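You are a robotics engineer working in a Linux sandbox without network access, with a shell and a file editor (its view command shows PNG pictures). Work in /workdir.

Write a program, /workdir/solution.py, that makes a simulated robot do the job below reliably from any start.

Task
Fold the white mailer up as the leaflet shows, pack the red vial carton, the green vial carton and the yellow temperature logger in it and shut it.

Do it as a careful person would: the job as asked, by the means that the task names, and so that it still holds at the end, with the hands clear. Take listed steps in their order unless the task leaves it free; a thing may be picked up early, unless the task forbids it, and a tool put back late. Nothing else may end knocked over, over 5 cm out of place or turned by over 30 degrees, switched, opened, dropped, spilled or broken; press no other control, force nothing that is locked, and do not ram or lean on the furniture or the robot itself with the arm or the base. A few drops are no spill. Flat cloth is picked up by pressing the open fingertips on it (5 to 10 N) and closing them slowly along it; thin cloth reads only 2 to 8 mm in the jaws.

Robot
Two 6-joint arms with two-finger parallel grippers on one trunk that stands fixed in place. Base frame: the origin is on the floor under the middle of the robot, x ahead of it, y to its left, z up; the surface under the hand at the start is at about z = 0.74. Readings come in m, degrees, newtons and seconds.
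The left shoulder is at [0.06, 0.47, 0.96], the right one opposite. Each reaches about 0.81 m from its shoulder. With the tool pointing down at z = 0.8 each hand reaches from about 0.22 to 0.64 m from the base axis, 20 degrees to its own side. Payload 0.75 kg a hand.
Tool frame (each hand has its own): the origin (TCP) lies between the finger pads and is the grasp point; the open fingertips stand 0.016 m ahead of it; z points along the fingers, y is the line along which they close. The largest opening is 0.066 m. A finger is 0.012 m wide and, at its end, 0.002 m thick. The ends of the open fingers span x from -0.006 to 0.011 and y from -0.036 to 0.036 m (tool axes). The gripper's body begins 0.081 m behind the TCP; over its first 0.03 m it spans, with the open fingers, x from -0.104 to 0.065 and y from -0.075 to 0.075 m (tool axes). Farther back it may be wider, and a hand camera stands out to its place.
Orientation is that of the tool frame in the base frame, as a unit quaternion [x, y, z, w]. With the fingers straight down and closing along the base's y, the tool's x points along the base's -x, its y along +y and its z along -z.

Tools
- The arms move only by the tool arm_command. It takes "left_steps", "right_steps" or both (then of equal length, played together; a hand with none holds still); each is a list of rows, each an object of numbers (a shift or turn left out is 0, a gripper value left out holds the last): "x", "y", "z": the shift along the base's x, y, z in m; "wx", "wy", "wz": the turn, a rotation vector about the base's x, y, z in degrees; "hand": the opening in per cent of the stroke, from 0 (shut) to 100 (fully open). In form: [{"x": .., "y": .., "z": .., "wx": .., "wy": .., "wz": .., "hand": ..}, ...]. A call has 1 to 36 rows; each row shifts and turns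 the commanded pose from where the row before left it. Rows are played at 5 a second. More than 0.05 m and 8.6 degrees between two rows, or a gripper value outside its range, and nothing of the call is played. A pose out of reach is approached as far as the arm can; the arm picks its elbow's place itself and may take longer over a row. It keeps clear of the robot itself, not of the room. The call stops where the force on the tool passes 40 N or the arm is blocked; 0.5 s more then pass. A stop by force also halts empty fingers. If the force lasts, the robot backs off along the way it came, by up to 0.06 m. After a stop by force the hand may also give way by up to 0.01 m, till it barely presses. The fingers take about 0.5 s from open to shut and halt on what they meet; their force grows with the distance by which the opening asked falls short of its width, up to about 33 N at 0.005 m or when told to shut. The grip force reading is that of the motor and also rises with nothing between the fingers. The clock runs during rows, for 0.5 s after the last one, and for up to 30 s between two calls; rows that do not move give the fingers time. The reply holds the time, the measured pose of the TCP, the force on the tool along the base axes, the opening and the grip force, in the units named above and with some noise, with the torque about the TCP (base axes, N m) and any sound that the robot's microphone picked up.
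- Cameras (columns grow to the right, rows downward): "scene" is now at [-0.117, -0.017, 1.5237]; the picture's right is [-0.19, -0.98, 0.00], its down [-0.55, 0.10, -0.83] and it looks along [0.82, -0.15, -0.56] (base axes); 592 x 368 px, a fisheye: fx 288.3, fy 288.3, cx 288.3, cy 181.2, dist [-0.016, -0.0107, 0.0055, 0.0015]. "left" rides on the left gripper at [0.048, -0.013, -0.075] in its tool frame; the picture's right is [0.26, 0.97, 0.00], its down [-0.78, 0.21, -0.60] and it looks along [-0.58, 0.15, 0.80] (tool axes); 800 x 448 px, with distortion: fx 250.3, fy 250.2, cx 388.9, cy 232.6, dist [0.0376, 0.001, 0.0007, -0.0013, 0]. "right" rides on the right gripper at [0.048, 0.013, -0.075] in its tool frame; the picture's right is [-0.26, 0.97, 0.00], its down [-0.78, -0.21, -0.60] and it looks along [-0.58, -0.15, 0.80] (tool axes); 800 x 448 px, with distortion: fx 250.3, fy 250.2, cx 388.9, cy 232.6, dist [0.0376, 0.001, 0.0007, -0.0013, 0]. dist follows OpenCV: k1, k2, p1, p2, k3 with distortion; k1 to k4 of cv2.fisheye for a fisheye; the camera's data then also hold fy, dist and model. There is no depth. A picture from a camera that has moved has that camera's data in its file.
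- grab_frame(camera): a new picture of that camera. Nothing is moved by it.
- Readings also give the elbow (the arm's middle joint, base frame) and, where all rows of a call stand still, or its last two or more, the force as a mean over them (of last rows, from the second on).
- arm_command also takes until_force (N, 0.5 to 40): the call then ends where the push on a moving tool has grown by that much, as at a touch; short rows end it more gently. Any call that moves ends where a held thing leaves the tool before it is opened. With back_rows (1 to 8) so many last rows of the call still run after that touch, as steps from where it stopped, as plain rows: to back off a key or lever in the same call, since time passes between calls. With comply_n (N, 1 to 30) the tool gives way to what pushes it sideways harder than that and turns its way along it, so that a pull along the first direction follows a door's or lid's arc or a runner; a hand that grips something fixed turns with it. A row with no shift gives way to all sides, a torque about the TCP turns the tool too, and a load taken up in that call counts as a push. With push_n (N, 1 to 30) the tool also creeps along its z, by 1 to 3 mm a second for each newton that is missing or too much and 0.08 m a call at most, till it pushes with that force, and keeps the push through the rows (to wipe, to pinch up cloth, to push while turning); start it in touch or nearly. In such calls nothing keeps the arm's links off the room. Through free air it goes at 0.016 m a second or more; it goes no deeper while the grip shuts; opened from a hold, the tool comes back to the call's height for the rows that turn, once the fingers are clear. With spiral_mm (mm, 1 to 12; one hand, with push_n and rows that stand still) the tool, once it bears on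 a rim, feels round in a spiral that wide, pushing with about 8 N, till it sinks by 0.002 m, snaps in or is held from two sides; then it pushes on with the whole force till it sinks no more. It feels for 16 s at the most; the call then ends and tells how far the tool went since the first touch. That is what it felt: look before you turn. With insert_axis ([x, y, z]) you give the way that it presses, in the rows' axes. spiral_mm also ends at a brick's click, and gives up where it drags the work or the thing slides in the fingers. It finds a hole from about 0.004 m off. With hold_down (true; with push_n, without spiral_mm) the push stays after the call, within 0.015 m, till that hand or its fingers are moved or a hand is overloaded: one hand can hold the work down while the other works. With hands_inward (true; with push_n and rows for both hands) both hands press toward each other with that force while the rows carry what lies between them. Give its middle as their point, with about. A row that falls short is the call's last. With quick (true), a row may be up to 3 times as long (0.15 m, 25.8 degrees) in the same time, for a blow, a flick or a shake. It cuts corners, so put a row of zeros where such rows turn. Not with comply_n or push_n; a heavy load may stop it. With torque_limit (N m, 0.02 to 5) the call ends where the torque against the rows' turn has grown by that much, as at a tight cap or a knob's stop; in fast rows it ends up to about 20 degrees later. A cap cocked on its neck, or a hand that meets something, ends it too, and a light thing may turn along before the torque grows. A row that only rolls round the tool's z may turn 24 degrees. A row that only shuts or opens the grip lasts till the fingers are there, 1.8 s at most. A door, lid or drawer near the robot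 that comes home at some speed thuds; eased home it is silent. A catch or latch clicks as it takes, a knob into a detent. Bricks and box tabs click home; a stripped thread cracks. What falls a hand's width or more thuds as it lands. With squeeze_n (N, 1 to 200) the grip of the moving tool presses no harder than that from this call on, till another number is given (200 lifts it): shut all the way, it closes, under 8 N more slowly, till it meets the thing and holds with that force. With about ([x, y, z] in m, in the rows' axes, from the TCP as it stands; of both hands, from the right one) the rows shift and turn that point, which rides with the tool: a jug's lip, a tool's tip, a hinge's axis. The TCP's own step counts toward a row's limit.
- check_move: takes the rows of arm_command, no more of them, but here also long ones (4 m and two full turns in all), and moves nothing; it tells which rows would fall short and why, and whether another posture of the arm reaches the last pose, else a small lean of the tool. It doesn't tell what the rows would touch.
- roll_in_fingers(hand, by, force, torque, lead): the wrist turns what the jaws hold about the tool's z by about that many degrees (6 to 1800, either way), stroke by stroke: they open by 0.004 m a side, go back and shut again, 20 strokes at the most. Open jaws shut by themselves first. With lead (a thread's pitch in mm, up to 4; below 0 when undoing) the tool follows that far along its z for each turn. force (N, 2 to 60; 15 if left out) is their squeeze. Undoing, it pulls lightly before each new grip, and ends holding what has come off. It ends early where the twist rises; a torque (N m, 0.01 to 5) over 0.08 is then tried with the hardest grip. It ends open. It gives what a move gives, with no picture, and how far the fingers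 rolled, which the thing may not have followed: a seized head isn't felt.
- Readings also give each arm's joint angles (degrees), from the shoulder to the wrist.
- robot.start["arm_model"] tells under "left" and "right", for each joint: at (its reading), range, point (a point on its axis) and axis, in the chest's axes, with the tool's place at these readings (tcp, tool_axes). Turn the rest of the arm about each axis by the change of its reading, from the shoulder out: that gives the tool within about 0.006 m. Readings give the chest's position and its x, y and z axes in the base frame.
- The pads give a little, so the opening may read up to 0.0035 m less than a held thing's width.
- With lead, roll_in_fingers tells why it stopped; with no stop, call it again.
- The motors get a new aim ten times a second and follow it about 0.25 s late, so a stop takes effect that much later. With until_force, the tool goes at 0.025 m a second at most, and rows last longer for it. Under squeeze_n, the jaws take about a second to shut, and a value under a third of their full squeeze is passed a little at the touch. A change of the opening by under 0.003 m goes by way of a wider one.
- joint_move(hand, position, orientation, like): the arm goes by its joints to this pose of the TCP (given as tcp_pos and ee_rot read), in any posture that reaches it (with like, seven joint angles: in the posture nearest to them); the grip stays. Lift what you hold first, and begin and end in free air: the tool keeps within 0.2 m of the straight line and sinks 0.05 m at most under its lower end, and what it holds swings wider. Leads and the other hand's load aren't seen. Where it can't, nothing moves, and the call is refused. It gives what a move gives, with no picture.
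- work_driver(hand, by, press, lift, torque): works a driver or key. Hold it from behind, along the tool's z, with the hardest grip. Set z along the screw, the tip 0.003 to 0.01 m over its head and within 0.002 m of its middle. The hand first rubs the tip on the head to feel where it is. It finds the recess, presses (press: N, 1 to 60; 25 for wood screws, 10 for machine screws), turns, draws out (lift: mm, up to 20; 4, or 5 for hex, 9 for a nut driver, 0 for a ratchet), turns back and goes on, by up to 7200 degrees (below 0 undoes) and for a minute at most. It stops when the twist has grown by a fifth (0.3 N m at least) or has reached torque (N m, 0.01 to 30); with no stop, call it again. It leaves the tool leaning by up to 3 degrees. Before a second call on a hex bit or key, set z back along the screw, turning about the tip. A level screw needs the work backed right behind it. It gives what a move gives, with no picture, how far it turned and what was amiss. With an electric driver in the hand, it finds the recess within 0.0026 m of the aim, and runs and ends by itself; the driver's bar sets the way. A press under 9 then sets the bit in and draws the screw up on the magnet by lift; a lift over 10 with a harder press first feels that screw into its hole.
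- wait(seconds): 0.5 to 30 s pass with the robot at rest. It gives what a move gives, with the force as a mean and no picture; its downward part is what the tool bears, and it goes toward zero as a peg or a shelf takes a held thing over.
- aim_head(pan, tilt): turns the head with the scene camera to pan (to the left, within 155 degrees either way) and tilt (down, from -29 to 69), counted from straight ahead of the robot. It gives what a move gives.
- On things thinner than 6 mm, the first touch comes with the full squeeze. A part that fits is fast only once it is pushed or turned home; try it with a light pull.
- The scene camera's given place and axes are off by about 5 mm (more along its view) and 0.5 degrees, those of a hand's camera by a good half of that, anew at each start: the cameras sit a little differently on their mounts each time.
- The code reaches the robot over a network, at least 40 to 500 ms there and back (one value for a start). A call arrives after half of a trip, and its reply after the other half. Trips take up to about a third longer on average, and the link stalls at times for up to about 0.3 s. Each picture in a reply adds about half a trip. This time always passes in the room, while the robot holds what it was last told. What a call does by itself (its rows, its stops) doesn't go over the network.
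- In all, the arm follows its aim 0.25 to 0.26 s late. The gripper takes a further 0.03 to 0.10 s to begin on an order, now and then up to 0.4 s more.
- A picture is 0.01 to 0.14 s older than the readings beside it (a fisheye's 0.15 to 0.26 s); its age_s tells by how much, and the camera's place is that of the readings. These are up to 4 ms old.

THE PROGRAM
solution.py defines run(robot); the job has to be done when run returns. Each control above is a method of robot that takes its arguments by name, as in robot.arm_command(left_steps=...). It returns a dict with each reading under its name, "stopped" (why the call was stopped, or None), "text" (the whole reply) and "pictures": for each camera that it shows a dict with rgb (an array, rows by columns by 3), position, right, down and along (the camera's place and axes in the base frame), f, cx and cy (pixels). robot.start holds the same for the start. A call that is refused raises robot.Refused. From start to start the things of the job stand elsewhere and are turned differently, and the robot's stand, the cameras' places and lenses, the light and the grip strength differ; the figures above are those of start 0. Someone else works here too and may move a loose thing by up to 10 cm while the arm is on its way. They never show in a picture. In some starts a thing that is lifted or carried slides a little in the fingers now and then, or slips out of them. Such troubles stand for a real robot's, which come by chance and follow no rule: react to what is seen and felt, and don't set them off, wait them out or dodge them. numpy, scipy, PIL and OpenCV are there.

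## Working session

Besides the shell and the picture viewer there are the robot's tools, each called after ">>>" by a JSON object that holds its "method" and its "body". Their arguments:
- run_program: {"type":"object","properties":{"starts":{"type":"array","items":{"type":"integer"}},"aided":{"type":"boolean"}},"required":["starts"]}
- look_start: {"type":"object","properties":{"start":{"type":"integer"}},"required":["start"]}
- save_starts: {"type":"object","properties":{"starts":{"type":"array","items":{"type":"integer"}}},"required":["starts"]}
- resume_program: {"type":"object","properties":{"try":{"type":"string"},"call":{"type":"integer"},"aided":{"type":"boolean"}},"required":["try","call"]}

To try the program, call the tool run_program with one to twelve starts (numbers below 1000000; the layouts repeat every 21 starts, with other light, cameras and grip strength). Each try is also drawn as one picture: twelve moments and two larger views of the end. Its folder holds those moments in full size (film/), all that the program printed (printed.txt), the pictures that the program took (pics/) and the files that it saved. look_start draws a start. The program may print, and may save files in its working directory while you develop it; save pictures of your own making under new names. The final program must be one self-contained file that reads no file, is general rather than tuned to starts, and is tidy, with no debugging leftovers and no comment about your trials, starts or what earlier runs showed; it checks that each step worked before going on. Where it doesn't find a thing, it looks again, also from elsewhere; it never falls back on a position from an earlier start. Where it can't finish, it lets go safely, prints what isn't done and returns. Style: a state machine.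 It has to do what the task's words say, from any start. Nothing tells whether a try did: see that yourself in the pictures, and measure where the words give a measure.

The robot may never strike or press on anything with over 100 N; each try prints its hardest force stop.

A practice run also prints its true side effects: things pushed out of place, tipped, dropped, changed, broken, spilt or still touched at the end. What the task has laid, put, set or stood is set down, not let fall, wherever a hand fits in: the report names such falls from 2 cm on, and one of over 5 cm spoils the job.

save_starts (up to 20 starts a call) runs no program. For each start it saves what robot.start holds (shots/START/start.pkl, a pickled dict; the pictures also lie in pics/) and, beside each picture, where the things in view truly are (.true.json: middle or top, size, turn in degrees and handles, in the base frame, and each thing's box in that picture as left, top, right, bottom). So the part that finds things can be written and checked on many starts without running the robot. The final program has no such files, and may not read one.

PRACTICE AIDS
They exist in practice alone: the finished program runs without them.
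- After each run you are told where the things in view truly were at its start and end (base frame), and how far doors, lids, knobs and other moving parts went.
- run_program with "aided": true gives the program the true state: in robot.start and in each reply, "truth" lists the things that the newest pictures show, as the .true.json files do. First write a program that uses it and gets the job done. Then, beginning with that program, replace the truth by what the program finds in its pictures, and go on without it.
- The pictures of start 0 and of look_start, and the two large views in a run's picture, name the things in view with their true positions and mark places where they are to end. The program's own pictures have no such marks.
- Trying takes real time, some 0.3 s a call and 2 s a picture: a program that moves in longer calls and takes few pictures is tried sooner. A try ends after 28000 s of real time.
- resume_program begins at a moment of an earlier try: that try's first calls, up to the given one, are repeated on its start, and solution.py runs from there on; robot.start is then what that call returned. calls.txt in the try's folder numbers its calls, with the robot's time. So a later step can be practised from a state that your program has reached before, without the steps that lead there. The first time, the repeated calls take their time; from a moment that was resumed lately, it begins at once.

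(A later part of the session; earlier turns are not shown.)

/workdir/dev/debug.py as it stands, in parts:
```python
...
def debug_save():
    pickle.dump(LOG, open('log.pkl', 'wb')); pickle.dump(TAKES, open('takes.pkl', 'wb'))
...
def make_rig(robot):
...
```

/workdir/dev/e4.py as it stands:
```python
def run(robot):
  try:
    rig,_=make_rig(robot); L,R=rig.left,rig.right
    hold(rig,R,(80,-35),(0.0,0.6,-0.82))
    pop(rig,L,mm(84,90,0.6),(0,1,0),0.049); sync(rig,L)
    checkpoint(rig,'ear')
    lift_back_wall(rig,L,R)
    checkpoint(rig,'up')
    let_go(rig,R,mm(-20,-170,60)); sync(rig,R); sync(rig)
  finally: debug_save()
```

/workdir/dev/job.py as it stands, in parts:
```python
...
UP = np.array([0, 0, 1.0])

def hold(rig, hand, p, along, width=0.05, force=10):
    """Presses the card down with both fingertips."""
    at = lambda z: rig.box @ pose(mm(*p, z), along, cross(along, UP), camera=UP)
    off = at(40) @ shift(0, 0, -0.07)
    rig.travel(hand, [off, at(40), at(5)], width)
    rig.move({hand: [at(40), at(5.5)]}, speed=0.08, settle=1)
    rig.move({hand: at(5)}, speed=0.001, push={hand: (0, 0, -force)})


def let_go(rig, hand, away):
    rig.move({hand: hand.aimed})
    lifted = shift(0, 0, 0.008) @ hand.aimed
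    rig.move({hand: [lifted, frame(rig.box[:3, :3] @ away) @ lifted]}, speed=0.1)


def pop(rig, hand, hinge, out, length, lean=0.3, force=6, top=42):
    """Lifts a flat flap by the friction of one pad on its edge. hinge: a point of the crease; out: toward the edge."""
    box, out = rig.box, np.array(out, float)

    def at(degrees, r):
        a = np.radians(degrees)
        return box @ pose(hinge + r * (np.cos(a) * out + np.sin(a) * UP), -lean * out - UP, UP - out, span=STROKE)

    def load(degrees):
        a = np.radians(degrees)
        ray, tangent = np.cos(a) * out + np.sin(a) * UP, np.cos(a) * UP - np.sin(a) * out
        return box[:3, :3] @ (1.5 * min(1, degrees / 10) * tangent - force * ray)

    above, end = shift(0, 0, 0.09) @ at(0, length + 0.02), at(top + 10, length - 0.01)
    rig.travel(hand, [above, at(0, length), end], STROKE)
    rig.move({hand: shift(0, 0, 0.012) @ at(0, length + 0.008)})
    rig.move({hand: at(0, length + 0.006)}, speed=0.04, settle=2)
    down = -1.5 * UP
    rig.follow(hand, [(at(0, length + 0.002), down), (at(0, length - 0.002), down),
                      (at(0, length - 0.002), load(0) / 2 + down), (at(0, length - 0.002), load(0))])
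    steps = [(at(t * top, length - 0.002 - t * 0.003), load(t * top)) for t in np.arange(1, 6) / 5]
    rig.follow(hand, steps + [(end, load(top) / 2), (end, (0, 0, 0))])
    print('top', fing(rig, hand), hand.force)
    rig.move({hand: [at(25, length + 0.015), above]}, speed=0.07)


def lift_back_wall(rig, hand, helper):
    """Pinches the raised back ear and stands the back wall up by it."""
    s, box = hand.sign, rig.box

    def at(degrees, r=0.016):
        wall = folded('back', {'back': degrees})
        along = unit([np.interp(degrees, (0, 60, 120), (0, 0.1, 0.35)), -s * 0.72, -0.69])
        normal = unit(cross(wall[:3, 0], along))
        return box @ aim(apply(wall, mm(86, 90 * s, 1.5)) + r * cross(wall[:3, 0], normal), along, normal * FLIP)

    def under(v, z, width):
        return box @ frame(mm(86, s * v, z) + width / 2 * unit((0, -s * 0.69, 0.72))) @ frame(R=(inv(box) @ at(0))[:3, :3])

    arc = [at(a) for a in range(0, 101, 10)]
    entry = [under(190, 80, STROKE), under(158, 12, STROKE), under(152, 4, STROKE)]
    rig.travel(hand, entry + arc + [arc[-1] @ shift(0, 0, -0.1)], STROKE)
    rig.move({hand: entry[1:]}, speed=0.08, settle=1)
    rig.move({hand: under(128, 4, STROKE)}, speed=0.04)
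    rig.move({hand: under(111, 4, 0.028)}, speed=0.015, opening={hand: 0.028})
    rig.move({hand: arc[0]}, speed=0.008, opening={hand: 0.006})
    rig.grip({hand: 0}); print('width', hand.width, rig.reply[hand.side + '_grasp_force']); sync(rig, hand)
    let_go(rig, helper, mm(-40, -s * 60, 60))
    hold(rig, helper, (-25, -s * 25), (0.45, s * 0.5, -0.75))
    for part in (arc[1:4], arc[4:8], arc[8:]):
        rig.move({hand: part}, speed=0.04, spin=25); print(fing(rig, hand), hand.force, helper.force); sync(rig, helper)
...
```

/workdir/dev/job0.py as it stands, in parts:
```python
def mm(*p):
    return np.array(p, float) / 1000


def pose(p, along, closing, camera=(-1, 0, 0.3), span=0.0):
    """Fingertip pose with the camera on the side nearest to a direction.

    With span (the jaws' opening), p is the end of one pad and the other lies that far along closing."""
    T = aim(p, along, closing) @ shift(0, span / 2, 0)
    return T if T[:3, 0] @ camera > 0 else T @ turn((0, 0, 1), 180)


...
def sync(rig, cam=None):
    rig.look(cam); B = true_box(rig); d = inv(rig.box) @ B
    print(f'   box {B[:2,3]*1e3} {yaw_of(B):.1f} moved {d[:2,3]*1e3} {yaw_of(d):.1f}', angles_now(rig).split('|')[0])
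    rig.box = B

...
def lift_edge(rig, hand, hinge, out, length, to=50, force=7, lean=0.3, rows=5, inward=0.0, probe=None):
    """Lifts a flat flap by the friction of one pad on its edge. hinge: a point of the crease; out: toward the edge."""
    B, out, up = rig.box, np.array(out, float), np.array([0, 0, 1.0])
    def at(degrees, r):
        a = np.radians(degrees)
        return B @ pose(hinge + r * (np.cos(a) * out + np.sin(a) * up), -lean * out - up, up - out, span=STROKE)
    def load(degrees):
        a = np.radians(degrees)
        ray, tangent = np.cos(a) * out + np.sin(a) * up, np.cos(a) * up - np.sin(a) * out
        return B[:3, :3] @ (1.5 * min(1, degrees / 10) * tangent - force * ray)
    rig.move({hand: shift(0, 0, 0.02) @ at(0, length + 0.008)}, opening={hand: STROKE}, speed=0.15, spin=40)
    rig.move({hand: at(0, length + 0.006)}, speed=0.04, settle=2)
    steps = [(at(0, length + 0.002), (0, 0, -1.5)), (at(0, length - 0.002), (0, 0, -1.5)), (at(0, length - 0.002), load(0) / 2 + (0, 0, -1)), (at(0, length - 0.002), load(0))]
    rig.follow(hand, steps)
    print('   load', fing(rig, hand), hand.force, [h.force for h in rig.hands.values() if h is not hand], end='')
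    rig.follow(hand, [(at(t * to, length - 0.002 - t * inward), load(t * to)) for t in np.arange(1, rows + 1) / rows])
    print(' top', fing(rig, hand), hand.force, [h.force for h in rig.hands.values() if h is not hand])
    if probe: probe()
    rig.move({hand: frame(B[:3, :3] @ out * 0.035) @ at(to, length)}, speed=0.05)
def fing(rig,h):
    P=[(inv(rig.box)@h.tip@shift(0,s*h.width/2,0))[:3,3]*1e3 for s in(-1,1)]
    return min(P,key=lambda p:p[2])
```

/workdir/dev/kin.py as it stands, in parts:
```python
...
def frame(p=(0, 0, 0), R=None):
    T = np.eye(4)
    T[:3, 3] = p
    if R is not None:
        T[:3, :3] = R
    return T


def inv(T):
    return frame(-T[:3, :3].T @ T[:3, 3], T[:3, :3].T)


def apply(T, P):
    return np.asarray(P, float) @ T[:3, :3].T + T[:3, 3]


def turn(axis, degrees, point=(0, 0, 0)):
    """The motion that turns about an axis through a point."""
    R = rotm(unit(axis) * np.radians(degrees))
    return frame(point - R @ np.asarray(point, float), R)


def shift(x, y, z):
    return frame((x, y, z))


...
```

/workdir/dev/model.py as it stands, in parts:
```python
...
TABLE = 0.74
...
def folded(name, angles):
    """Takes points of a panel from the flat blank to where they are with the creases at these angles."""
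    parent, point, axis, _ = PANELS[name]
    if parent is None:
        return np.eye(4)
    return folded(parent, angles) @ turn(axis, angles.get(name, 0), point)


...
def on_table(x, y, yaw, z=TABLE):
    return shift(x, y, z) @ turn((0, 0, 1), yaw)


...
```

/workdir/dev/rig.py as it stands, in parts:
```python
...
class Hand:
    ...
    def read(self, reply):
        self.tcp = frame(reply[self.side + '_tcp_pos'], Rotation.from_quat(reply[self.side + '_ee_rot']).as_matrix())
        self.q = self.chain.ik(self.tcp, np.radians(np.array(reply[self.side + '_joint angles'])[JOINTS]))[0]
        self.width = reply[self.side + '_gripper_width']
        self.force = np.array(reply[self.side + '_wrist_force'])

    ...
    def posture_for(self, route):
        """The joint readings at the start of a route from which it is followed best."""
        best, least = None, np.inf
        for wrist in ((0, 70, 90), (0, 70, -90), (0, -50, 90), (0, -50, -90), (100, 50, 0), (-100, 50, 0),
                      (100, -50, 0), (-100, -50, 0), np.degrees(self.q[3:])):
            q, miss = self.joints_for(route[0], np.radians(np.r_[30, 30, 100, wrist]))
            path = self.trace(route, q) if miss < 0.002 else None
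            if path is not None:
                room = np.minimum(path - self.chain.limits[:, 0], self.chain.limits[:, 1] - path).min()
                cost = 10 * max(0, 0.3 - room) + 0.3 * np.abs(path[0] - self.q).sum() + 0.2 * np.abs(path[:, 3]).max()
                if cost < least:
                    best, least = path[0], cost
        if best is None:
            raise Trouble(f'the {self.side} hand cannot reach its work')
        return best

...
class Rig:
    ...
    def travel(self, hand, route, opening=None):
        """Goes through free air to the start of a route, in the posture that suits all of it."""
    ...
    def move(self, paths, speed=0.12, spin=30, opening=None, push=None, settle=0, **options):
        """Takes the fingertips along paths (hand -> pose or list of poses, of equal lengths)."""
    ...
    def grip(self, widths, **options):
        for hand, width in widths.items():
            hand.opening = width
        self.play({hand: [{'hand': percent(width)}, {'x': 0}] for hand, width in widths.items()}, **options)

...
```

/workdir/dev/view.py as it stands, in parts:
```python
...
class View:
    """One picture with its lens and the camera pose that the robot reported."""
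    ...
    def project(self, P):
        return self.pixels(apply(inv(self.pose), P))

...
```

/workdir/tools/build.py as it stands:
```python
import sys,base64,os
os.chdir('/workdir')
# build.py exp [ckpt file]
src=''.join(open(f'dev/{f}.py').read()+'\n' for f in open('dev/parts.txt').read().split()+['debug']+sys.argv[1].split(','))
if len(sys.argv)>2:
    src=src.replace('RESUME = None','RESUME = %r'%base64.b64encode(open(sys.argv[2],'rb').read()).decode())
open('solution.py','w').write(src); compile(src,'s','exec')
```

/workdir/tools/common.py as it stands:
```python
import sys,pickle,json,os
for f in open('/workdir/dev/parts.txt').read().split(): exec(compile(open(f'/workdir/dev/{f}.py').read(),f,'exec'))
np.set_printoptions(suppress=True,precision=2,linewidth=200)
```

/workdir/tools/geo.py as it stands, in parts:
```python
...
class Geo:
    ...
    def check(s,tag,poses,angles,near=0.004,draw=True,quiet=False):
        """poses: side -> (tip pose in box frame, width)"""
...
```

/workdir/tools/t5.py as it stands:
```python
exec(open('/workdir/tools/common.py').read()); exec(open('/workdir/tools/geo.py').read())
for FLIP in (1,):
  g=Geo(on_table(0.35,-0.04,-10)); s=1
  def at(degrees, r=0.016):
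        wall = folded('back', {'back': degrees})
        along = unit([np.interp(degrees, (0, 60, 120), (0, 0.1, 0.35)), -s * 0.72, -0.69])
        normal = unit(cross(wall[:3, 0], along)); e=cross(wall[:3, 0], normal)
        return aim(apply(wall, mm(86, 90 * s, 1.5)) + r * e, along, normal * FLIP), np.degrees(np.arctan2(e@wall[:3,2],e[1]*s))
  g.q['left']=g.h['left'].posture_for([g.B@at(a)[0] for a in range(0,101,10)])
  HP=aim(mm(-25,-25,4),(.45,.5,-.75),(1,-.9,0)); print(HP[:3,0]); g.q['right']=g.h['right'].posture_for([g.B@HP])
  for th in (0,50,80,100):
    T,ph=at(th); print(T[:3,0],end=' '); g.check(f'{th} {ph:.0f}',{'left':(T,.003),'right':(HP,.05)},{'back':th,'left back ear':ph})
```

>>> {"method": "resume_program", "body": {"try": "022_start0", "call": 27, "aided": true}}

```text
start 0: the program crashed; ended at 74 s after 27 calls; force stops 0; side effects: mailer left back ear is still touched; picture: runs/025_start0/film.png
truly, at the start (base frame, m): white mailer middle [0.323, -0.028, 0.741], turned -106.0 degrees; red vial carton middle [0.319, 0.277, 0.756], turned -115.0 degrees; white mailer inside top [0.327, -0.029, 0.743], turned -106.0 degrees; green vial carton middle [0.436, 0.258, 0.756], turned -93.0 degrees; yellow temperature logger middle [0.35, -0.436, 0.749], turned -130.0 degrees; white mailer left wall top middle [0.367, 0.126, 0.741], turned to 0.0 degrees (shut 90.0, open 0.0); white mailer left outer wall middle [0.358, 0.092, 0.741], turned to -0.0 degrees (shut 90.0, open 0.0); white mailer left front ear middle [0.274, 0.105, 0.741], turned to -0.0 degrees (shut 90.0, open 0.0); white mailer left inner wall middle [0.377, 0.159, 0.741], turned to 0.0 degrees (shut 90.0, open 0.0); white mailer right back ear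 middle [0.372, -0.16, 0.741], turned to 0.0 degrees (shut 90.0, open 0.0); white mailer right outer wall middle [0.288, -0.148, 0.741], turned to -0.0 degrees (shut 90.0, open 0.0); white mailer right wall top middle [0.278, -0.181, 0.741], turned to 0.0 degrees (shut 90.0, open 0.0); white mailer left back ear middle [0.435, 0.058, 0.741], turned to 0.0 degrees (shut 90.0, open 0.0); white mailer right inner wall middle [0.269, -0.214, 0.741], turned to 0.0 degrees (shut 90.0, open 0.0); white mailer back wall middle [0.405, -0.051, 0.741], turned to -0.0 degrees (shut 90.0, open 0.0); white mailer front wall middle [0.241, -0.004, 0.741], turned to 0.0 degrees (shut 90.0, open 0.0)
truly, at the end (base frame, m): white mailer middle [0.346, -0.034, 0.742], turned -103.0 degrees; red vial carton middle [0.319, 0.277, 0.756], turned -115.0 degrees; white mailer inside top [0.35, -0.035, 0.743], turned -103.0 degrees; green vial carton middle [0.436, 0.258, 0.756], turned -93.0 degrees; yellow temperature logger middle [0.35, -0.436, 0.749], turned -130.0 degrees; white mailer left back ear middle [0.453, 0.051, 0.758], turned to 42.2 degrees (shut 90.0, open 0.0); white mailer left lid wing middle [0.535, 0.029, 0.742], turned to 0.1 degrees (shut 90.0, open 0.0); white mailer left outer wall middle [0.375, 0.088, 0.742], turned to 0.0 degrees (shut 90.0, open 0.0); white mailer left wall top middle [0.383, 0.122, 0.742], turned to -0.0 degrees (shut 90.0, open 0.0); white mailer right front ear middle [0.238, -0.125, 0.742], turned to 0.0 degrees (shut 90.0, open 0.0); white mailer front wall middle [0.263, -0.014, 0.742], turned to 0.1 degrees (shut 90.0, open 0.0); white mailer left inner wall middle [0.391, 0.155, 0.742], turned to -0.0 degrees (shut 90.0, open 0.0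); white mailer back wall middle [0.429, -0.054, 0.741], turned to -0.0 degrees (shut 90.0, open 0.0); white mailer right outer wall middle [0.317, -0.156, 0.742], turned to 0.0 degrees (shut 90.0, open 0.0); white mailer right wall top middle [0.309, -0.189, 0.742], turned to -0.0 degrees (shut 90.0, open 0.0); white mailer lid middle [0.511, -0.073, 0.742], turned to 0.0 degrees (shut 90.0, open 0.0)
truly, parts that move: white mailer left wall top turns from 90 (shut) to 0 (open) degrees: 0 at the start, 0 to 0 on the way, -0 at the end; white mailer left outer wall turns from 90 (shut) to 0 (open) degrees: -0 at the start, -0 to -0 on the way, 0 at the end; white mailer left front ear turns from 90 (shut) to 0 (open) degrees: -0 at the start, -0 to -0 on the way, 0 at the end; white mailer left inner wall turns from 90 (shut) to 0 (open) degrees: 0 at the start, 0 to 0 on the way, -0 at the end; white mailer right back ear turns from 90 (shut) to 0 (open) degrees: 0 at the start, 0 to 0.1 on the way, 0.1 at the end; white mailer right outer wall turns from 90 (shut) to 0 (open) degrees: -0 at the start, -0 to -0 on the way, 0 at the end; white mailer right wall top turns from 90 (shut) to 0 (open) degrees: 0 at the start, 0 to 0 on the way, -0 at the end; white mailer left back ear turns from 90 (shut) to 0 (open) degrees: 0 at the start, 0 to 42.2 on the way, 42.2 at the end
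top [ 80.3 112.7  27.1] [-10.1   8.6   3. ]
   box [345.4 -33.5] -13.2 moved [0.3 1. ] -0.2 left back ear=5 
CHECKPOINT ear 42 t 58.3
width 0.0021 32.4
   box [345.6 -33.6] -13.2 moved [ 0.3 -0.1] -0.0 left back ear=42 
<54> right hand out of reach, approached as far as the arm can: row 1 (row 1: the arm would meet the robot's body; short by 0.013 m and 0.0 degrees)
Traceback (most recent call last):
  File "solution.py", line 928, in run
    lift_back_wall(rig,L,R)
    ~~~~~~~~~~~~~~^^^^^^^^^
  File "solution.py", line 917, in lift_back_wall
    hold(rig, helper, (-25, -s * 25), (0.45, s * 0.5, -0.75))
    ~~~~^^^^^^^^^^^^^^^^^^^^^^^^^^^^^^^^^^^^^^^^^^^^^^^^^^^^^
  File "solution.py", line 859, in hold
    rig.move({hand: [at(40), at(5.5)]}, speed=0.08, settle=1)
    ~~~~~~~~^^^^^^^^^^^^^^^^^^^^^^^^^^^^^^^^^^^^^^^^^^^^^^^^^
  File "solution.py", line 582, in move
    self.play(rows, **options)
    ~~~~~~~~~^^^^^^^^^^^^^^^^^
  File "solution.py", line 550, in play
    raise Trouble(f'the arm was stopped ({why})')
<run_path>.Trouble: the arm was stopped (out of reach)
```

```bash
cd /workdir && sed -i "s/HP=aim(mm(-25,-25,4),(.45,.5,-.75),(1,-.9,0))/HP=aim(mm(-30,-35,4),(.15,.55,-.8),(1,-.27,0))/" tools/t5.py && python3 tools/t5.py | sed 's/\[left back ear:f[^]]*\]//' && python3 - <<'E'
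s=open('/workdir/dev/job.py').read()
s=s.replace("hold(rig, helper, (-25, -s * 25), (0.45, s * 0.5, -0.75))","hold(rig, helper, (-30, -s * 35), (0.15, s * 0.55, -0.8), 0.04)")
s=s.replace("lean=0.3, force=6, top=42","lean=0.15, force=7, top=45, rows=3").replace("for t in np.arange(1, 6) / 5]","for t in np.arange(1, rows + 1) / rows]")
s=s.replace("let_go(rig, helper, mm(-40, -s * 60, 60))","let_go(rig, helper, mm(-80, -s * 30, 60))")
open('/workdir/dev/job.py','w').write(s)
E
python3 tools/build.py job0,job,e4 runs/022_start0/ck_drag.pkl
```

```text
[0.21 0.79 0.58]
[-1.  0. -0.] 0 44 L q[ 33  52  78  62  49 -21]  R q[ 55  32 121 143   9  29] [floor:f+0 -50] [front:f-0 -5]
[-0.78  0.39 -0.5 ] 50 35 L q[ 35  45  89  69  42 -65]  R q[ 55  32 121 143   9  29] [floor:f+0 -50] [front:f-0 -5]
[-0.38  0.59 -0.72] 80 23 L q[  37   40   99   81   34 -105]  R q[ 55  32 121 143   9  29] [floor:f+0 -50] [front:f-0 -5]
[-0.01  0.69 -0.72] 100 11 L q[  39   38  104   95   29 -139]  R q[ 55  32 121 143   9  29] [floor:f+0 -50] [front:f-0 -5]
```

>>> {"method": "resume_program", "body": {"try": "022_start0", "call": 27, "aided": true}}

```text
start 0: the program crashed; ended at 76 s after 28 calls; force stops 0; side effects: mailer left back ear is still touched; picture: runs/026_start0/film.png
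truly, at the start (base frame, m): white mailer middle [0.323, -0.028, 0.741], turned -106.0 degrees; red vial carton middle [0.319, 0.277, 0.756], turned -115.0 degrees; white mailer inside top [0.327, -0.029, 0.743], turned -106.0 degrees; green vial carton middle [0.436, 0.258, 0.756], turned -93.0 degrees; yellow temperature logger middle [0.35, -0.436, 0.749], turned -130.0 degrees; white mailer left wall top middle [0.367, 0.126, 0.741], turned to 0.0 degrees (shut 90.0, open 0.0); white mailer left outer wall middle [0.358, 0.092, 0.741], turned to -0.0 degrees (shut 90.0, open 0.0); white mailer left front ear middle [0.274, 0.105, 0.741], turned to -0.0 degrees (shut 90.0, open 0.0); white mailer left inner wall middle [0.377, 0.159, 0.741], turned to 0.0 degrees (shut 90.0, open 0.0); white mailer right back ear middle [0.372, -0.16, 0.741], turned to 0.0 degrees (shut 90.0, open 0.0); white mailer right outer wall middle [0.288, -0.148, 0.741], turned to -0.0 degrees (shut 90.0, open 0.0); white mailer right wall top middle [0.278, -0.181, 0.741], turned to 0.0 degrees (shut 90.0, open 0.0); white mailer left back ear middle [0.435, 0.058, 0.741], turned to 0.0 degrees (shut 90.0, open 0.0); white mailer right inner wall middle [0.269, -0.214, 0.741], turned to 0.0 degrees (shut 90.0, open 0.0); white mailer back wall middle [0.405, -0.051, 0.741], turned to -0.0 degrees (shut 90.0, open 0.0); white mailer front wall middle [0.241, -0.004, 0.741], turned to 0.0 degrees (shut 90.0, open 0.0)
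truly, at the end (base frame, m): white mailer middle [0.347, -0.033, 0.742], turned -104.0 degrees; red vial carton middle [0.319, 0.277, 0.756], turned -115.0 degrees; white mailer inside top [0.351, -0.034, 0.743], turned -104.0 degrees; green vial carton middle [0.436, 0.258, 0.756], turned -93.0 degrees; yellow temperature logger middle [0.35, -0.436, 0.749], turned -130.0 degrees; white mailer left back ear middle [0.454, 0.051, 0.757], turned to 41.8 degrees (shut 90.0, open 0.0); white mailer front wall middle [0.264, -0.012, 0.742], turned to 0.1 degrees (shut 90.0, open 0.0); white mailer left outer wall middle [0.377, 0.088, 0.742], turned to 0.2 degrees (shut 90.0, open 0.0); white mailer right front ear middle [0.238, -0.123, 0.742], turned to 0.0 degrees (shut 90.0, open 0.0); white mailer left lid wing middle [0.537, 0.028, 0.742], turned to 0.1 degrees (shut 90.0, open 0.0); white mailer right outer wall middle [0.317, -0.154, 0.742], turned to 0.0 degrees (shut 90.0, open 0.0); white mailer left wall top middle [0.385, 0.122, 0.742], turned to -0.0 degrees (shut 90.0, open 0.0); white mailer left inner wall middle [0.393, 0.155, 0.742], turned to -0.0 degrees (shut 90.0, open 0.0); white mailer back wall middle [0.43, -0.054, 0.741], turned to 0.0 degrees (shut 90.0, open 0.0); white mailer right wall top middle [0.308, -0.188, 0.742], turned to -0.0 degrees (shut 90.0, open 0.0); white mailer right back ear middle [0.401, -0.164, 0.742], turned to 0.1 degrees (shut 90.0, open 0.0)
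truly, parts that move: white mailer left wall top turns from 90 (shut) to 0 (open) degrees: 0 at the start, 0 to 0 on the way, -0 at the end; white mailer left outer wall turns from 90 (shut) to 0 (open) degrees: -0 at the start, -0 to 0.2 on the way, 0.2 at the end; white mailer left front ear turns from 90 (shut) to 0 (open) degrees: -0 at the start, -0 to -0 on the way, 0 at the end; white mailer left inner wall turns from 90 (shut) to 0 (open) degrees: 0 at the start, 0 to 0 on the way, -0 at the end; white mailer right back ear turns from 90 (shut) to 0 (open) degrees: 0 at the start, 0 to 0.1 on the way, 0.1 at the end; white mailer right outer wall turns from 90 (shut) to 0 (open) degrees: -0 at the start, -0 to -0 on the way, 0 at the end; white mailer right wall top turns from 90 (shut) to 0 (open) degrees: 0 at the start, 0 to 0 on the way, -0 at the end; white mailer left back ear turns from 90 (shut) to 0 (open) degrees: 0 at the start, 0 to 41.8 on the way, 41.8 at the end
top [ 82.4 114.   29. ] [-14.9  14.8   1.7]
   box [346.1 -32.5] -13.8 moved [0.8 2.2] -0.9 left back ear=11 
CHECKPOINT ear 42 t 58.5
width 0.0018 33.5
   box [346.3 -32.6] -13.9 moved [ 0.3 -0. ] -0.0 left back ear=41 
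<55> right hand out of reach, approached as far as the arm can: row 5 (row 5: the arm can't take that pose from this posture; short by 0.012 m and 1.0 degrees)
Traceback (most recent call last):
  File "solution.py", line 928, in run
    lift_back_wall(rig,L,R)
    ~~~~~~~~~~~~~~^^^^^^^^^
  File "solution.py", line 917, in lift_back_wall
    hold(rig, helper, (-30, -s * 35), (0.15, s * 0.55, -0.8), 0.04)
    ~~~~^^^^^^^^^^^^^^^^^^^^^^^^^^^^^^^^^^^^^^^^^^^^^^^^^^^^^^^^^^^
  File "solution.py", line 859, in hold
    rig.move({hand: [at(40), at(5.5)]}, speed=0.08, settle=1)
    ~~~~~~~~^^^^^^^^^^^^^^^^^^^^^^^^^^^^^^^^^^^^^^^^^^^^^^^^^
  File "solution.py", line 582, in move
    self.play(rows, **options)
    ~~~~~~~~~^^^^^^^^^^^^^^^^^
  File "solution.py", line 550, in play
    raise Trouble(f'the arm was stopped ({why})')
<run_path>.Trouble: the arm was stopped (out of reach)
```

```bash
cd /workdir
python3 - <<'E'
s=open('/workdir/dev/rig.py').read()
s=s.replace("""                cost = 10 * max(0, 0.3 - room)""","""                room = min(room, np.abs(path[:, 4]).min() - 0.1)      # a straight wrist cannot steer
                cost = 10 * max(0, 0.3 - room)""")
open('/workdir/dev/rig.py','w').write(s)
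s=open('/workdir/dev/job.py').read()
a=s.index("def hold("); b=s.index("def let_go")
s=s[:a]+'''def hold(rig, hand, p, along, closing, camera, width=0.05, force=10):
    """Presses the card down with both fingertips."""
    at = lambda z: rig.box @ pose(mm(*p, z), along, closing, camera)
    off = at(40) @ shift(0, 0, -0.05)
    rig.travel(hand, [off, at(40), at(5)], width)
    rig.move({hand: [at(40), at(5.5)]}, speed=0.08, settle=1)
    rig.move({hand: at(5)}, speed=0.001, push={hand: (0, 0, -force)})


'''+s[b:]
s=s.replace("hold(rig, helper, (-30, -s * 35), (0.15, s * 0.55, -0.8), 0.04)","hold(rig, helper, (-40, -s * 35), (0, 0, -1), (0, 1, 0), (1, 0, 0))")
s=s.replace("mm(-80, -s * 30, 60)","mm(-60, -s * 10, 80)").replace("rows=3","rows=2")
open('/workdir/dev/job.py','w').write(s)
s=open('/workdir/dev/e4.py').read()
s=s.replace("(0.0,0.6,-0.82))","(0.0,0.3,-1),(1,0,0),UP)").replace("mm(-20,-170,60)","mm(0,-190,30)")
open('/workdir/dev/e4.py','w').write(s)
E
cat > tools/t6.py <<'E'
exec(open('/workdir/tools/common.py').read()); exec(open('/workdir/tools/geo.py').read()); exec(open('/workdir/dev/job0.py').read())
B=on_table(0.35,-0.04,-10)
def chk(side,T,w,ang={},tag='',other=None,B=B):
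    g=Geo(B); T=T if isinstance(T,list) else [T]
    try: g.q[side]=g.h[side].posture_for([B@t for t in T])
    except Trouble: print(tag,'unreachable'); return
    if other: g.state.update(other); g.q[list(other)[0]]=g.h[list(other)[0]].posture_for([B@list(other.values())[0][0]])
    for t in T: g.check(tag,{side:(t,w)},ang)
    return g
E
python3 - <<'E'
exec(open('/workdir/tools/t6.py').read())
chk('right',pose(mm(-40,-35,4),(0,0,-1),(0,1,0),(1,0,0)),.05,{'back':100})
chk('right',pose(mm(0,-225,34),(0,0,-1),(0,1,0),(1,0,0)),.05,{'back':100})
chk('right',pose(mm(80,-35,4),(0,.3,-1),(1,0,0),(0,0,1)),.05,other={'left':(pose(mm(84,130,20),(0,-.15,-1),(0,-1,1),span=.066),.066)})
for d in ((-.62,.35,-.7),(-.55,.5,-.67),(-.3,.4,-.85)):
  for cam in (1,-1):
    chk('right',pose(apply(folded('back',{'back':100}),mm(99,-50,-2)),d,(0,1,0.3),(0,0,cam)),0,{'back':100},str(d))
E
```

```text
 R q[  59   40   90    0   50 -111] deck 189 [floor:f-0 1]
 R q[  40   17  126    0   37 -130]
 R q[ 42  42  88  17  38 130] [floor:f-0 -1] [back:f+0 -12]
(-0.62, 0.35, -0.7) R q[31 53 69 43 80 22] [back:f-0 -17]
(-0.62, 0.35, -0.7) R q[  32   51   71   43   79 -159] [back:f+0 -18]
(-0.55, 0.5, -0.67) R q[30 48 81 51 70 13] [back:f-0 -18]
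(-0.55, 0.5, -0.67) R q[  30   47   83 -128  -70   12] [back:f+0 -18]
(-0.3, 0.4, -0.85) R q[36 39 89 38 54 20] [back:f-0 -18] [lid:cam -15] [tuck:cam -7] [right wing:cam -19]
(-0.3, 0.4, -0.85) R q[  36   38   91   39   53 -160] [back:f+0 -18] [lid:f+1 -9] [tuck:dummy -1] [right wing:f+2 -3]
```

```bash
cd /workdir && cat >> dev/job.py <<'E'


def press_back_wall(rig, hand, helper):
    """Takes the standing back wall over from the helper and presses it flat on the floor."""
    s, box = hand.sign, rig.box

    def at(degrees, r):
        t = np.clip((degrees - 100) / 60, 0, 1)
        along = (1 - t) * np.array([-0.55, -s * 0.5, -0.67]) + t * np.array([-0.1, -s * 0.2, -1])
        return box @ pose(apply(folded('back', {'back': degrees}), mm(54 + r, s * 35, -2.5)), along, (0, 1, 0), (-1, 0, 0))

    near = at(100, 52)
    entry = [frame(box[:3, :3] @ mm(30, s * 130, 40)) @ near, frame(box[:3, :3] @ mm(30, 0, 10)) @ near, near]
    arc = [at(a, np.interp(a, (100, 130), (52, 42))) for a in range(105, 181, 5)]
    rig.travel(hand, entry + arc, 0)
    rig.move({hand: entry[1]})
    rig.move({hand: arc[0]}, speed=0.03); sync(rig, hand)
    rig.grip({helper: 0.025})
    rig.move({helper: helper.aimed @ shift(0, 0, -0.12)}); sync(rig, helper)
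    for part in (arc[1:6], arc[6:11], arc[11:]):
        rig.move({hand: part}, speed=0.04); print(fing(rig, hand), hand.force); sync(rig, helper)
    rig.move({hand: arc[-1]}, push={hand: (0, 0, -6)}); print(fing(rig, hand), hand.force); sync(rig, helper)
    rig.move({hand: arc[::-1] + entry[::-1]}, speed=0.07); sync(rig, helper); sync(rig)
E
sed -i 's/sync(rig,R); sync(rig)$/sync(rig,R); press_back_wall(rig,R,L); checkpoint(rig,"back")/' dev/e4.py && python3 tools/build.py job0,job,e4 runs/022_start0/ck_drag.pkl
```

```text
(no output)
```

>>> {"method": "resume_program", "body": {"try": "022_start0", "call": 27, "aided": true}}

```text
start 0: the program ran to its end; ended at 112 s after 57 calls; force stops 0; side effects: none; picture: runs/027_start0/film.png
truly, at the start (base frame, m): white mailer middle [0.323, -0.028, 0.741], turned -106.0 degrees; red vial carton middle [0.319, 0.277, 0.756], turned -115.0 degrees; white mailer inside top [0.327, -0.029, 0.743], turned -106.0 degrees; green vial carton middle [0.436, 0.258, 0.756], turned -93.0 degrees; yellow temperature logger middle [0.35, -0.436, 0.749], turned -130.0 degrees; white mailer left wall top middle [0.367, 0.126, 0.741], turned to 0.0 degrees (shut 90.0, open 0.0); white mailer left outer wall middle [0.358, 0.092, 0.741], turned to -0.0 degrees (shut 90.0, open 0.0); white mailer left front ear middle [0.274, 0.105, 0.741], turned to -0.0 degrees (shut 90.0, open 0.0); white mailer left inner wall middle [0.377, 0.159, 0.741], turned to 0.0 degrees (shut 90.0, open 0.0); white mailer right back ear middle [0.372, -0.16, 0.741], turned to 0.0 degrees (shut 90.0, open 0.0); white mailer right outer wall middle [0.288, -0.148, 0.741], turned to -0.0 degrees (shut 90.0, open 0.0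); white mailer right wall top middle [0.278, -0.181, 0.741], turned to 0.0 degrees (shut 90.0, open 0.0); white mailer left back ear middle [0.435, 0.058, 0.741], turned to 0.0 degrees (shut 90.0, open 0.0); white mailer right inner wall middle [0.269, -0.214, 0.741], turned to 0.0 degrees (shut 90.0, open 0.0); white mailer back wall middle [0.405, -0.051, 0.741], turned to -0.0 degrees (shut 90.0, open 0.0); white mailer front wall middle [0.241, -0.004, 0.741], turned to 0.0 degrees (shut 90.0, open 0.0)
truly, at the end (base frame, m): white mailer middle [0.251, 0.05, 0.741], turned -132.0 degrees; red vial carton middle [0.319, 0.277, 0.756], turned -115.0 degrees; white mailer inside top [0.254, 0.047, 0.743], turned -132.0 degrees; green vial carton middle [0.436, 0.258, 0.756], turned -93.0 degrees; yellow temperature logger middle [0.35, -0.436, 0.749], turned -130.0 degrees; white mailer left back ear middle [0.377, 0.089, 0.769], turned to 17.3 degrees (shut 90.0, open 0.0); white mailer left lid wing middle [0.416, 0.044, 0.831], turned to 0.1 degrees (shut 90.0, open 0.0); white mailer left inner wall middle [0.38, 0.195, 0.742], turned to -0.0 degrees (shut 90.0, open 0.0); white mailer left wall top middle [0.358, 0.169, 0.742], turned to -0.0 degrees (shut 90.0, open 0.0); white mailer left outer wall middle [0.334, 0.143, 0.742], turned to 0.0 degrees (shut 90.0, open 0.0); white mailer right lid wing middle [0.276, -0.113, 0.831], turned to 0.1 degrees (shut 90.0, open 0.0); white mailer tuck flap middle [0.383, -0.068, 0.894], turned to -1.2 degrees (shut 90.0, open 0.0); white mailer left front ear middle [0.264, 0.191, 0.742], turned to 0.3 degrees (shut 90.0, open 0.0); white mailer lid middle [0.346, -0.034, 0.831], turned to 1.0 degrees (shut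 90.0, open 0.0); white mailer back wall middle [0.307, 0.001, 0.766], turned to 50.6 degrees (shut 90.0, open 0.0); white mailer right back ear middle [0.23, -0.084, 0.765], turned to 0.2 degrees (shut 90.0, open 0.0)
truly, parts that move: white mailer left wall top turns from 90 (shut) to 0 (open) degrees: 0 at the start, 0 to 0 on the way, -0 at the end; white mailer left outer wall turns from 90 (shut) to 0 (open) degrees: -0 at the start, -0 to 0.1 on the way, 0 at the end; white mailer left front ear turns from 90 (shut) to 0 (open) degrees: -0 at the start, -0 to 0.3 on the way, 0.3 at the end; white mailer left inner wall turns from 90 (shut) to 0 (open) degrees: 0 at the start, 0 to 0 on the way, -0 at the end; white mailer right back ear turns from 90 (shut) to 0 (open) degrees: 0 at the start, 0 to 0.2 on the way, 0.2 at the end; white mailer right outer wall turns from 90 (shut) to 0 (open) degrees: -0 at the start, -0.1 to 0.7 on the way, -0 at the end; white mailer right wall top turns from 90 (shut) to 0 (open) degrees: 0 at the start, 0 to 0 on the way, -0 at the end; white mailer left back ear turns from 90 (shut) to 0 (open) degrees: 0 at the start, 0 to 42.8 on the way, 17.3 at the end
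top [ 80.2 116.2  27.5] [-11.   11.2   2.7]
   box [345.9 -37.2] -13.1 moved [ 1.7 -2.5] -0.1 left back ear=12 
CHECKPOINT ear 42 t 58.1
width 0.0021 33.5
   box [345.9 -37.1] -13.1 moved [-0.   0.1] -0.0 left back ear=42 
[ 78.1 103.9  18.4] [ 14.7 -10.8  -8.3] [-0.5  2.2 10.5]
   box [343.6 -34.3] -11.7 moved [-2.9  2.2] 1.4 left back ear=43 front wall=1 back wall=10 lid=-1 
[ 69.3 102.4  31.5] [12.4 -8.4 -5.4] [0.2 2.5 6.4]
   box [342.9 -33.8] -11.9 moved [-0.8  0.3] -0.2 left back ear=40 front wall=2 back wall=41 lid=-1 
[ 50.2 104.6  26.4] [10.3 -5.8 -9.2] [-0.3  2.4  9.3]
   box [343.7 -34.8] -12.5 moved [ 1.1 -0.8] -0.6 left back ear=12 front wall=2 back wall=96 
CHECKPOINT up 62 t 85.8
   box [342.7 -35.9] -12.5 moved [-0.8 -1.3] 0.0 left back ear=12 back wall=96 
   box [335.2 -30.5] -17.2 moved [-8.4  3.7] -4.7 left back ear=16 back wall=96 right outer wall=1 
   box [285.    7.4] -36.4 moved [-59.2  21.3] -19.2 lid=1 back wall=60 tuck flap=-1 left back ear=17 
[113.8 -21.8  30.2] [10.   7.8 -5. ]
   box [262.   26.4] -43.0 moved [-29.8   1.6] -6.6 lid=1 back wall=60 tuck flap=-1 left back ear=17 
[135.  -13.3  17.2] [ 9.   8.3 -5.4]
   box [252.2  42.8] -43.2 moved [-18.4   5.3] -0.2 back wall=63 lid=1 left back ear=17 tuck flap=-1 
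[148.3 -20.6   3.7] [ 2.1 -0.2  4.3]
   box [251.2  49.2] -41.7 moved [-5.1  3.9] 1.5 back wall=64 lid=1 left back ear=17 tuck flap=-1 
[153.2 -31.   -0.5] [ 5.4  5.6 13.4]
   box [251.1  49.5] -41.7 moved [-0.3  0.2] 0.0 back wall=63 lid=1 left back ear=17 tuck flap=-1 
   box [251.4  50.1] -41.7 moved [-0.2  0.7] 0.0 left back ear=17 tuck flap=-1 lid=1 back wall=51 front wall=1 
   box [251.4  50.1] -41.7 moved [-0.  -0.1] 0.0 left back ear=17 tuck flap=-1 lid=1 back wall=51 
CHECKPOINT back 84 t 111.2
```

```bash
cd /workdir
cat > dev/e4.py <<'E'
def run(robot):
  try:
    rig,_=make_rig(robot); L,R=rig.left,rig.right
    B=rig.box; T=inv(B)@L.aimed; W=folded('back',{'back':97})
    for a in (-20,-35,-50,-20,0):
        rig.move({L:B@turn(W[:3,0],a,apply(W,mm(80,90,1.5)))@T},speed=0.04); print(a,L.force); sync(rig,R)
    let_go(rig,R,mm(0,-100,100))
    at=lambda u: rig.box@pose(mm(u,-30,150),(0.3,0.5,-0.6),(0,1,0),(-1,0,0))
    rig.grip({R:0})
    rig.travel(R,[shift(0,-0.05,0.03)@at(0),at(0),at(110)])
    rig.move({R:at(0)})
    for u in (60,80,100,0):
        rig.move({R:at(u)},speed=0.05); print(u,R.force); sync(rig,R)
  finally: debug_save()
E
python3 tools/build.py job0,job,e4 runs/027_start0/ck_up.pkl
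```

```text
(no output)
```

>>> {"method": "resume_program", "body": {"try": "027_start0", "call": 62, "aided": true}}

```text
start 0: the program ran to its end; ended at 112 s after 23 calls; force stops 0; side effects: mailer left back ear is still touched; picture: runs/028_start0/film.png
truly, at the start (base frame, m): white mailer middle [0.323, -0.028, 0.741], turned -106.0 degrees; red vial carton middle [0.319, 0.277, 0.756], turned -115.0 degrees; white mailer inside top [0.327, -0.029, 0.743], turned -106.0 degrees; green vial carton middle [0.436, 0.258, 0.756], turned -93.0 degrees; yellow temperature logger middle [0.35, -0.436, 0.749], turned -130.0 degrees; white mailer left wall top middle [0.367, 0.126, 0.741], turned to 0.0 degrees (shut 90.0, open 0.0); white mailer left outer wall middle [0.358, 0.092, 0.741], turned to -0.0 degrees (shut 90.0, open 0.0); white mailer left front ear middle [0.274, 0.105, 0.741], turned to -0.0 degrees (shut 90.0, open 0.0); white mailer left inner wall middle [0.377, 0.159, 0.741], turned to 0.0 degrees (shut 90.0, open 0.0); white mailer right back ear middle [0.372, -0.16, 0.741], turned to 0.0 degrees (shut 90.0, open 0.0); white mailer right outer wall middle [0.288, -0.148, 0.741], turned to -0.0 degrees (shut 90.0, open 0.0); white mailer right wall top middle [0.278, -0.181, 0.741], turned to 0.0 degrees (shut 90.0, open 0.0); white mailer left back ear middle [0.435, 0.058, 0.741], turned to 0.0 degrees (shut 90.0, open 0.0); white mailer right inner wall middle [0.269, -0.214, 0.741], turned to 0.0 degrees (shut 90.0, open 0.0); white mailer back wall middle [0.405, -0.051, 0.741], turned to -0.0 degrees (shut 90.0, open 0.0); white mailer front wall middle [0.241, -0.004, 0.741], turned to 0.0 degrees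 (shut 90.0, open 0.0)
truly, at the end (base frame, m): white mailer middle [0.446, -0.061, 0.757], turned -41.0 degrees; red vial carton middle [0.319, 0.277, 0.756], turned -115.0 degrees; white mailer inside top [0.449, -0.058, 0.759], turned -41.0 degrees; green vial carton middle [0.436, 0.258, 0.756], turned -93.0 degrees; yellow temperature logger middle [0.35, -0.436, 0.749], turned -130.0 degrees; white mailer left back ear middle [0.41, 0.063, 0.777], turned to -50.1 degrees (shut 90.0, open 0.0); white mailer lid middle [0.466, -0.015, 0.874], turned to -1.3 degrees (shut 90.0, open 0.0); white mailer right lid wing middle [0.545, -0.083, 0.888], turned to 0.1 degrees (shut 90.0, open 0.0); white mailer left lid wing middle [0.387, 0.053, 0.861], turned to 0.1 degrees (shut 90.0, open 0.0); white mailer left outer wall middle [0.352, 0.02, 0.745], turned to 5.7 degrees (shut 90.0, open 0.0); white mailer tuck flap middle [0.457, -0.01, 0.953], turned to -1.2 degrees (shut 90.0, open 0.0); white mailer left wall top middle [0.326, 0.043, 0.744], turned to 0.8 degrees (shut 90.0, open 0.0); white mailer back wall middle [0.477, -0.019, 0.791], turned to 91.5 degrees (shut 90.0, open 0.0); white mailer left inner wall middle [0.3, 0.065, 0.744], turned to 0.6 degrees (shut 90.0, open 0.0); white mailer right back ear middle [0.563, -0.093, 0.804], turned to 0.2 degrees (shut 90.0, open 0.0); white mailer right outer wall middle [0.54, -0.142, 0.774], turned to 0.2 degrees (shut 90.0, open 0.0)
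truly, parts that move: white mailer left wall top turns from 90 (shut) to 0 (open) degrees: 0 at the start, 0 to 0.8 on the way, 0.8 at the end; white mailer left outer wall turns from 90 (shut) to 0 (open) degrees: -0 at the start, -0 to 5.7 on the way, 5.7 at the end; white mailer left front ear turns from 90 (shut) to 0 (open) degrees: -0 at the start, -0 to 5 on the way, 5 at the end; white mailer left inner wall turns from 90 (shut) to 0 (open) degrees: 0 at the start, 0 to 0.6 on the way, 0.6 at the end; white mailer right back ear turns from 90 (shut) to 0 (open) degrees: 0 at the start, 0 to 0.2 on the way, 0.2 at the end; white mailer right outer wall turns from 90 (shut) to 0 (open) degrees: -0 at the start, -0 to 0.5 on the way, 0.2 at the end; white mailer right wall top turns from 90 (shut) to 0 (open) degrees: 0 at the start, 0 to 0 on the way, -0 at the end; white mailer left back ear turns from 90 (shut) to 0 (open) degrees: 0 at the start, -50.2 to 42.8 on the way, -50.1 at the end
-20 [-7.4  4.5  2.4]
   box [342.4 -34.7] -12.4 moved [-1.3 -0.2] 0.1 left back ear=-8 front wall=3 back wall=96 
-35 [-7.7  3.7  2.5]
   box [342.3 -34.3] -12.1 moved [-0.2  0.4] 0.3 left back ear=-22 front wall=3 back wall=96 
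-50 [-9.6  7.3  2.9]
   box [341.7 -33.5] -11.8 moved [-0.8  0.6] 0.4 left back ear=-37 front wall=3 back wall=96 
-20 [11.6 -2.6 -7.4]
   box [342.6 -34.8] -11.4 moved [ 1.1 -1. ] 0.4 left back ear=-10 front wall=1 back wall=99 
0 [ 9.3 -4.4 -9.3]
   box [343.1 -35.2] -11.9 moved [ 0.6 -0.4] -0.5 left back ear=10 front wall=1 back wall=98 
60 [-6.2 -7.6  3.5]
   box [360.8 -51.2] 1.3 moved [ 20.5 -11.9] 13.2 left back ear=-3 lid=-2 tuck flap=-1 left outer wall=2 back wall=96 left front ear=2 
80 [-9.3 -6.   2.2]
   box [395.6 -63.3] 22.1 moved [ 34.6 -12.9] 20.9 left back ear=-23 lid=-2 tuck flap=-1 left outer wall=4 back wall=94 left front ear=4 
100 [-11.9  -8.    0.4]
   box [443.8 -59.1] 49.5 moved [ 46.2 -14.2] 27.3 left back ear=-50 lid=-2 tuck flap=-1 left outer wall=6 left wall top=1 back wall=92 left inner wall=1 left front ear=5 
0 [-14.3  -6.3  -0.6]
   box [443.8 -59.7] 49.5 moved [-0.5 -0.4] 0.0 left back ear=-50 lid=-1 left outer wall=6 tuck flap=-1 left wall top=1 back wall=92 left inner wall=1 left front ear=5
```

```bash
cd /workdir
python3 - <<'E'
exec(open('/workdir/tools/common.py').read())
ims=[]
for k in range(21):
    st=pickle.load(open(f'/workdir/shots/{k}/start.pkl','rb')); v=View(st['pictures']['scene'])
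    x,y=np.arange(0.9,0.1,-0.005),np.arange(0.5,-0.55,-0.005); X,Y=np.meshgrid(x,y,indexing='ij')
    px=v.project(np.stack([X,Y,np.full_like(X,TABLE)],-1)).astype(np.float32)
    im=cv2.remap(v.rgb,px[...,0],px[...,1],1)[...,::-1].copy()
    for xx in (0.6,0.7): r=int((0.9-xx)/0.005); im[r,::4]=(0,0,255)
    ims.append(im)
ims=ims[:20]
cv2.imwrite('/workdir/v/a.png',np.vstack([np.hstack(ims[i:i+5]) for i in range(0,20,5)]))
E
```

```text
(no output)
```

View /workdir/v/a.png

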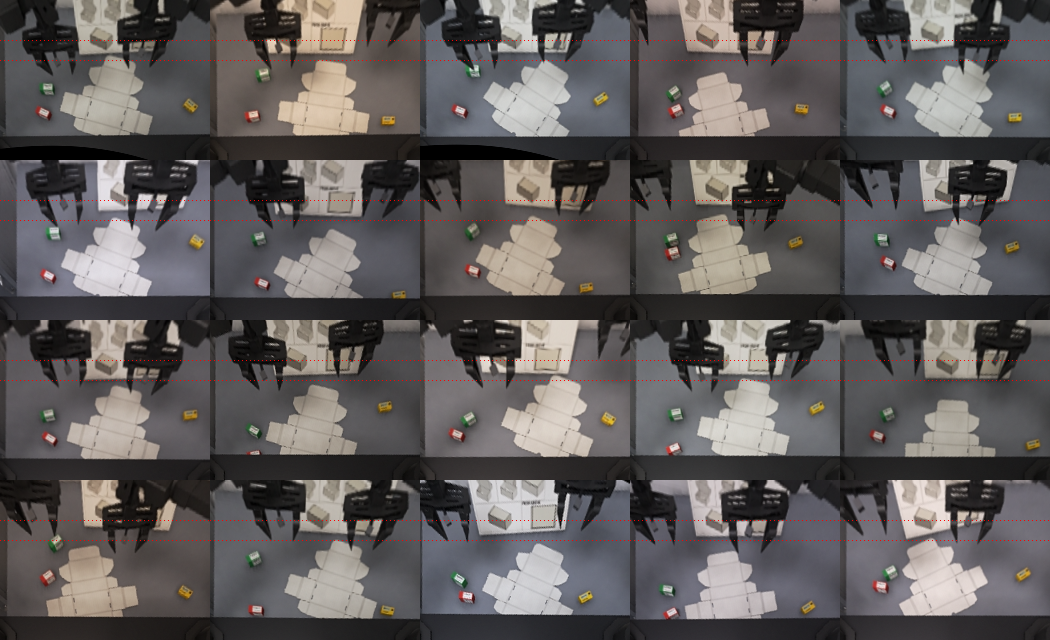

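```bash
cd /workdir && python3 - <<'E'
exec(open('/workdir/tools/common.py').read())
ims=[]
for k in (0,4,10,14):
    st=pickle.load(open(f'/workdir/shots/{k}/start.pkl','rb')); im=st['pictures']['scene']['rgb'][140:300,170:400,::-1]
    ims.append(cv2.resize(im,None,fx=2.2,fy=2.2,interpolation=cv2.INTER_CUBIC))
cv2.imwrite('/workdir/v/a.png',np.vstack([np.hstack(ims[:2]),np.hstack(ims[2:])]))
E
ls runs/009_start0/pics | head -20; ls runs/027_start0/film
```

```text
000_left.json
000_left.png
000_right.json
000_right.png
000_scene.json
000_scene.png
004_scene.json
004_scene.png
006_left.json
006_left.png
009_left.json
009_left.png
011_left.json
011_left.png
015_right.json
015_right.png
017_right.json
017_right.png
020_right.json
020_right.png
00_36s.png
01_36s.png
02_49s.png
03_54s.png
04_60s.png
05_72s.png
06_77s.png
07_90s.png
08_96s.png
09_101s.png
10_112s.png
11_112s.png
```

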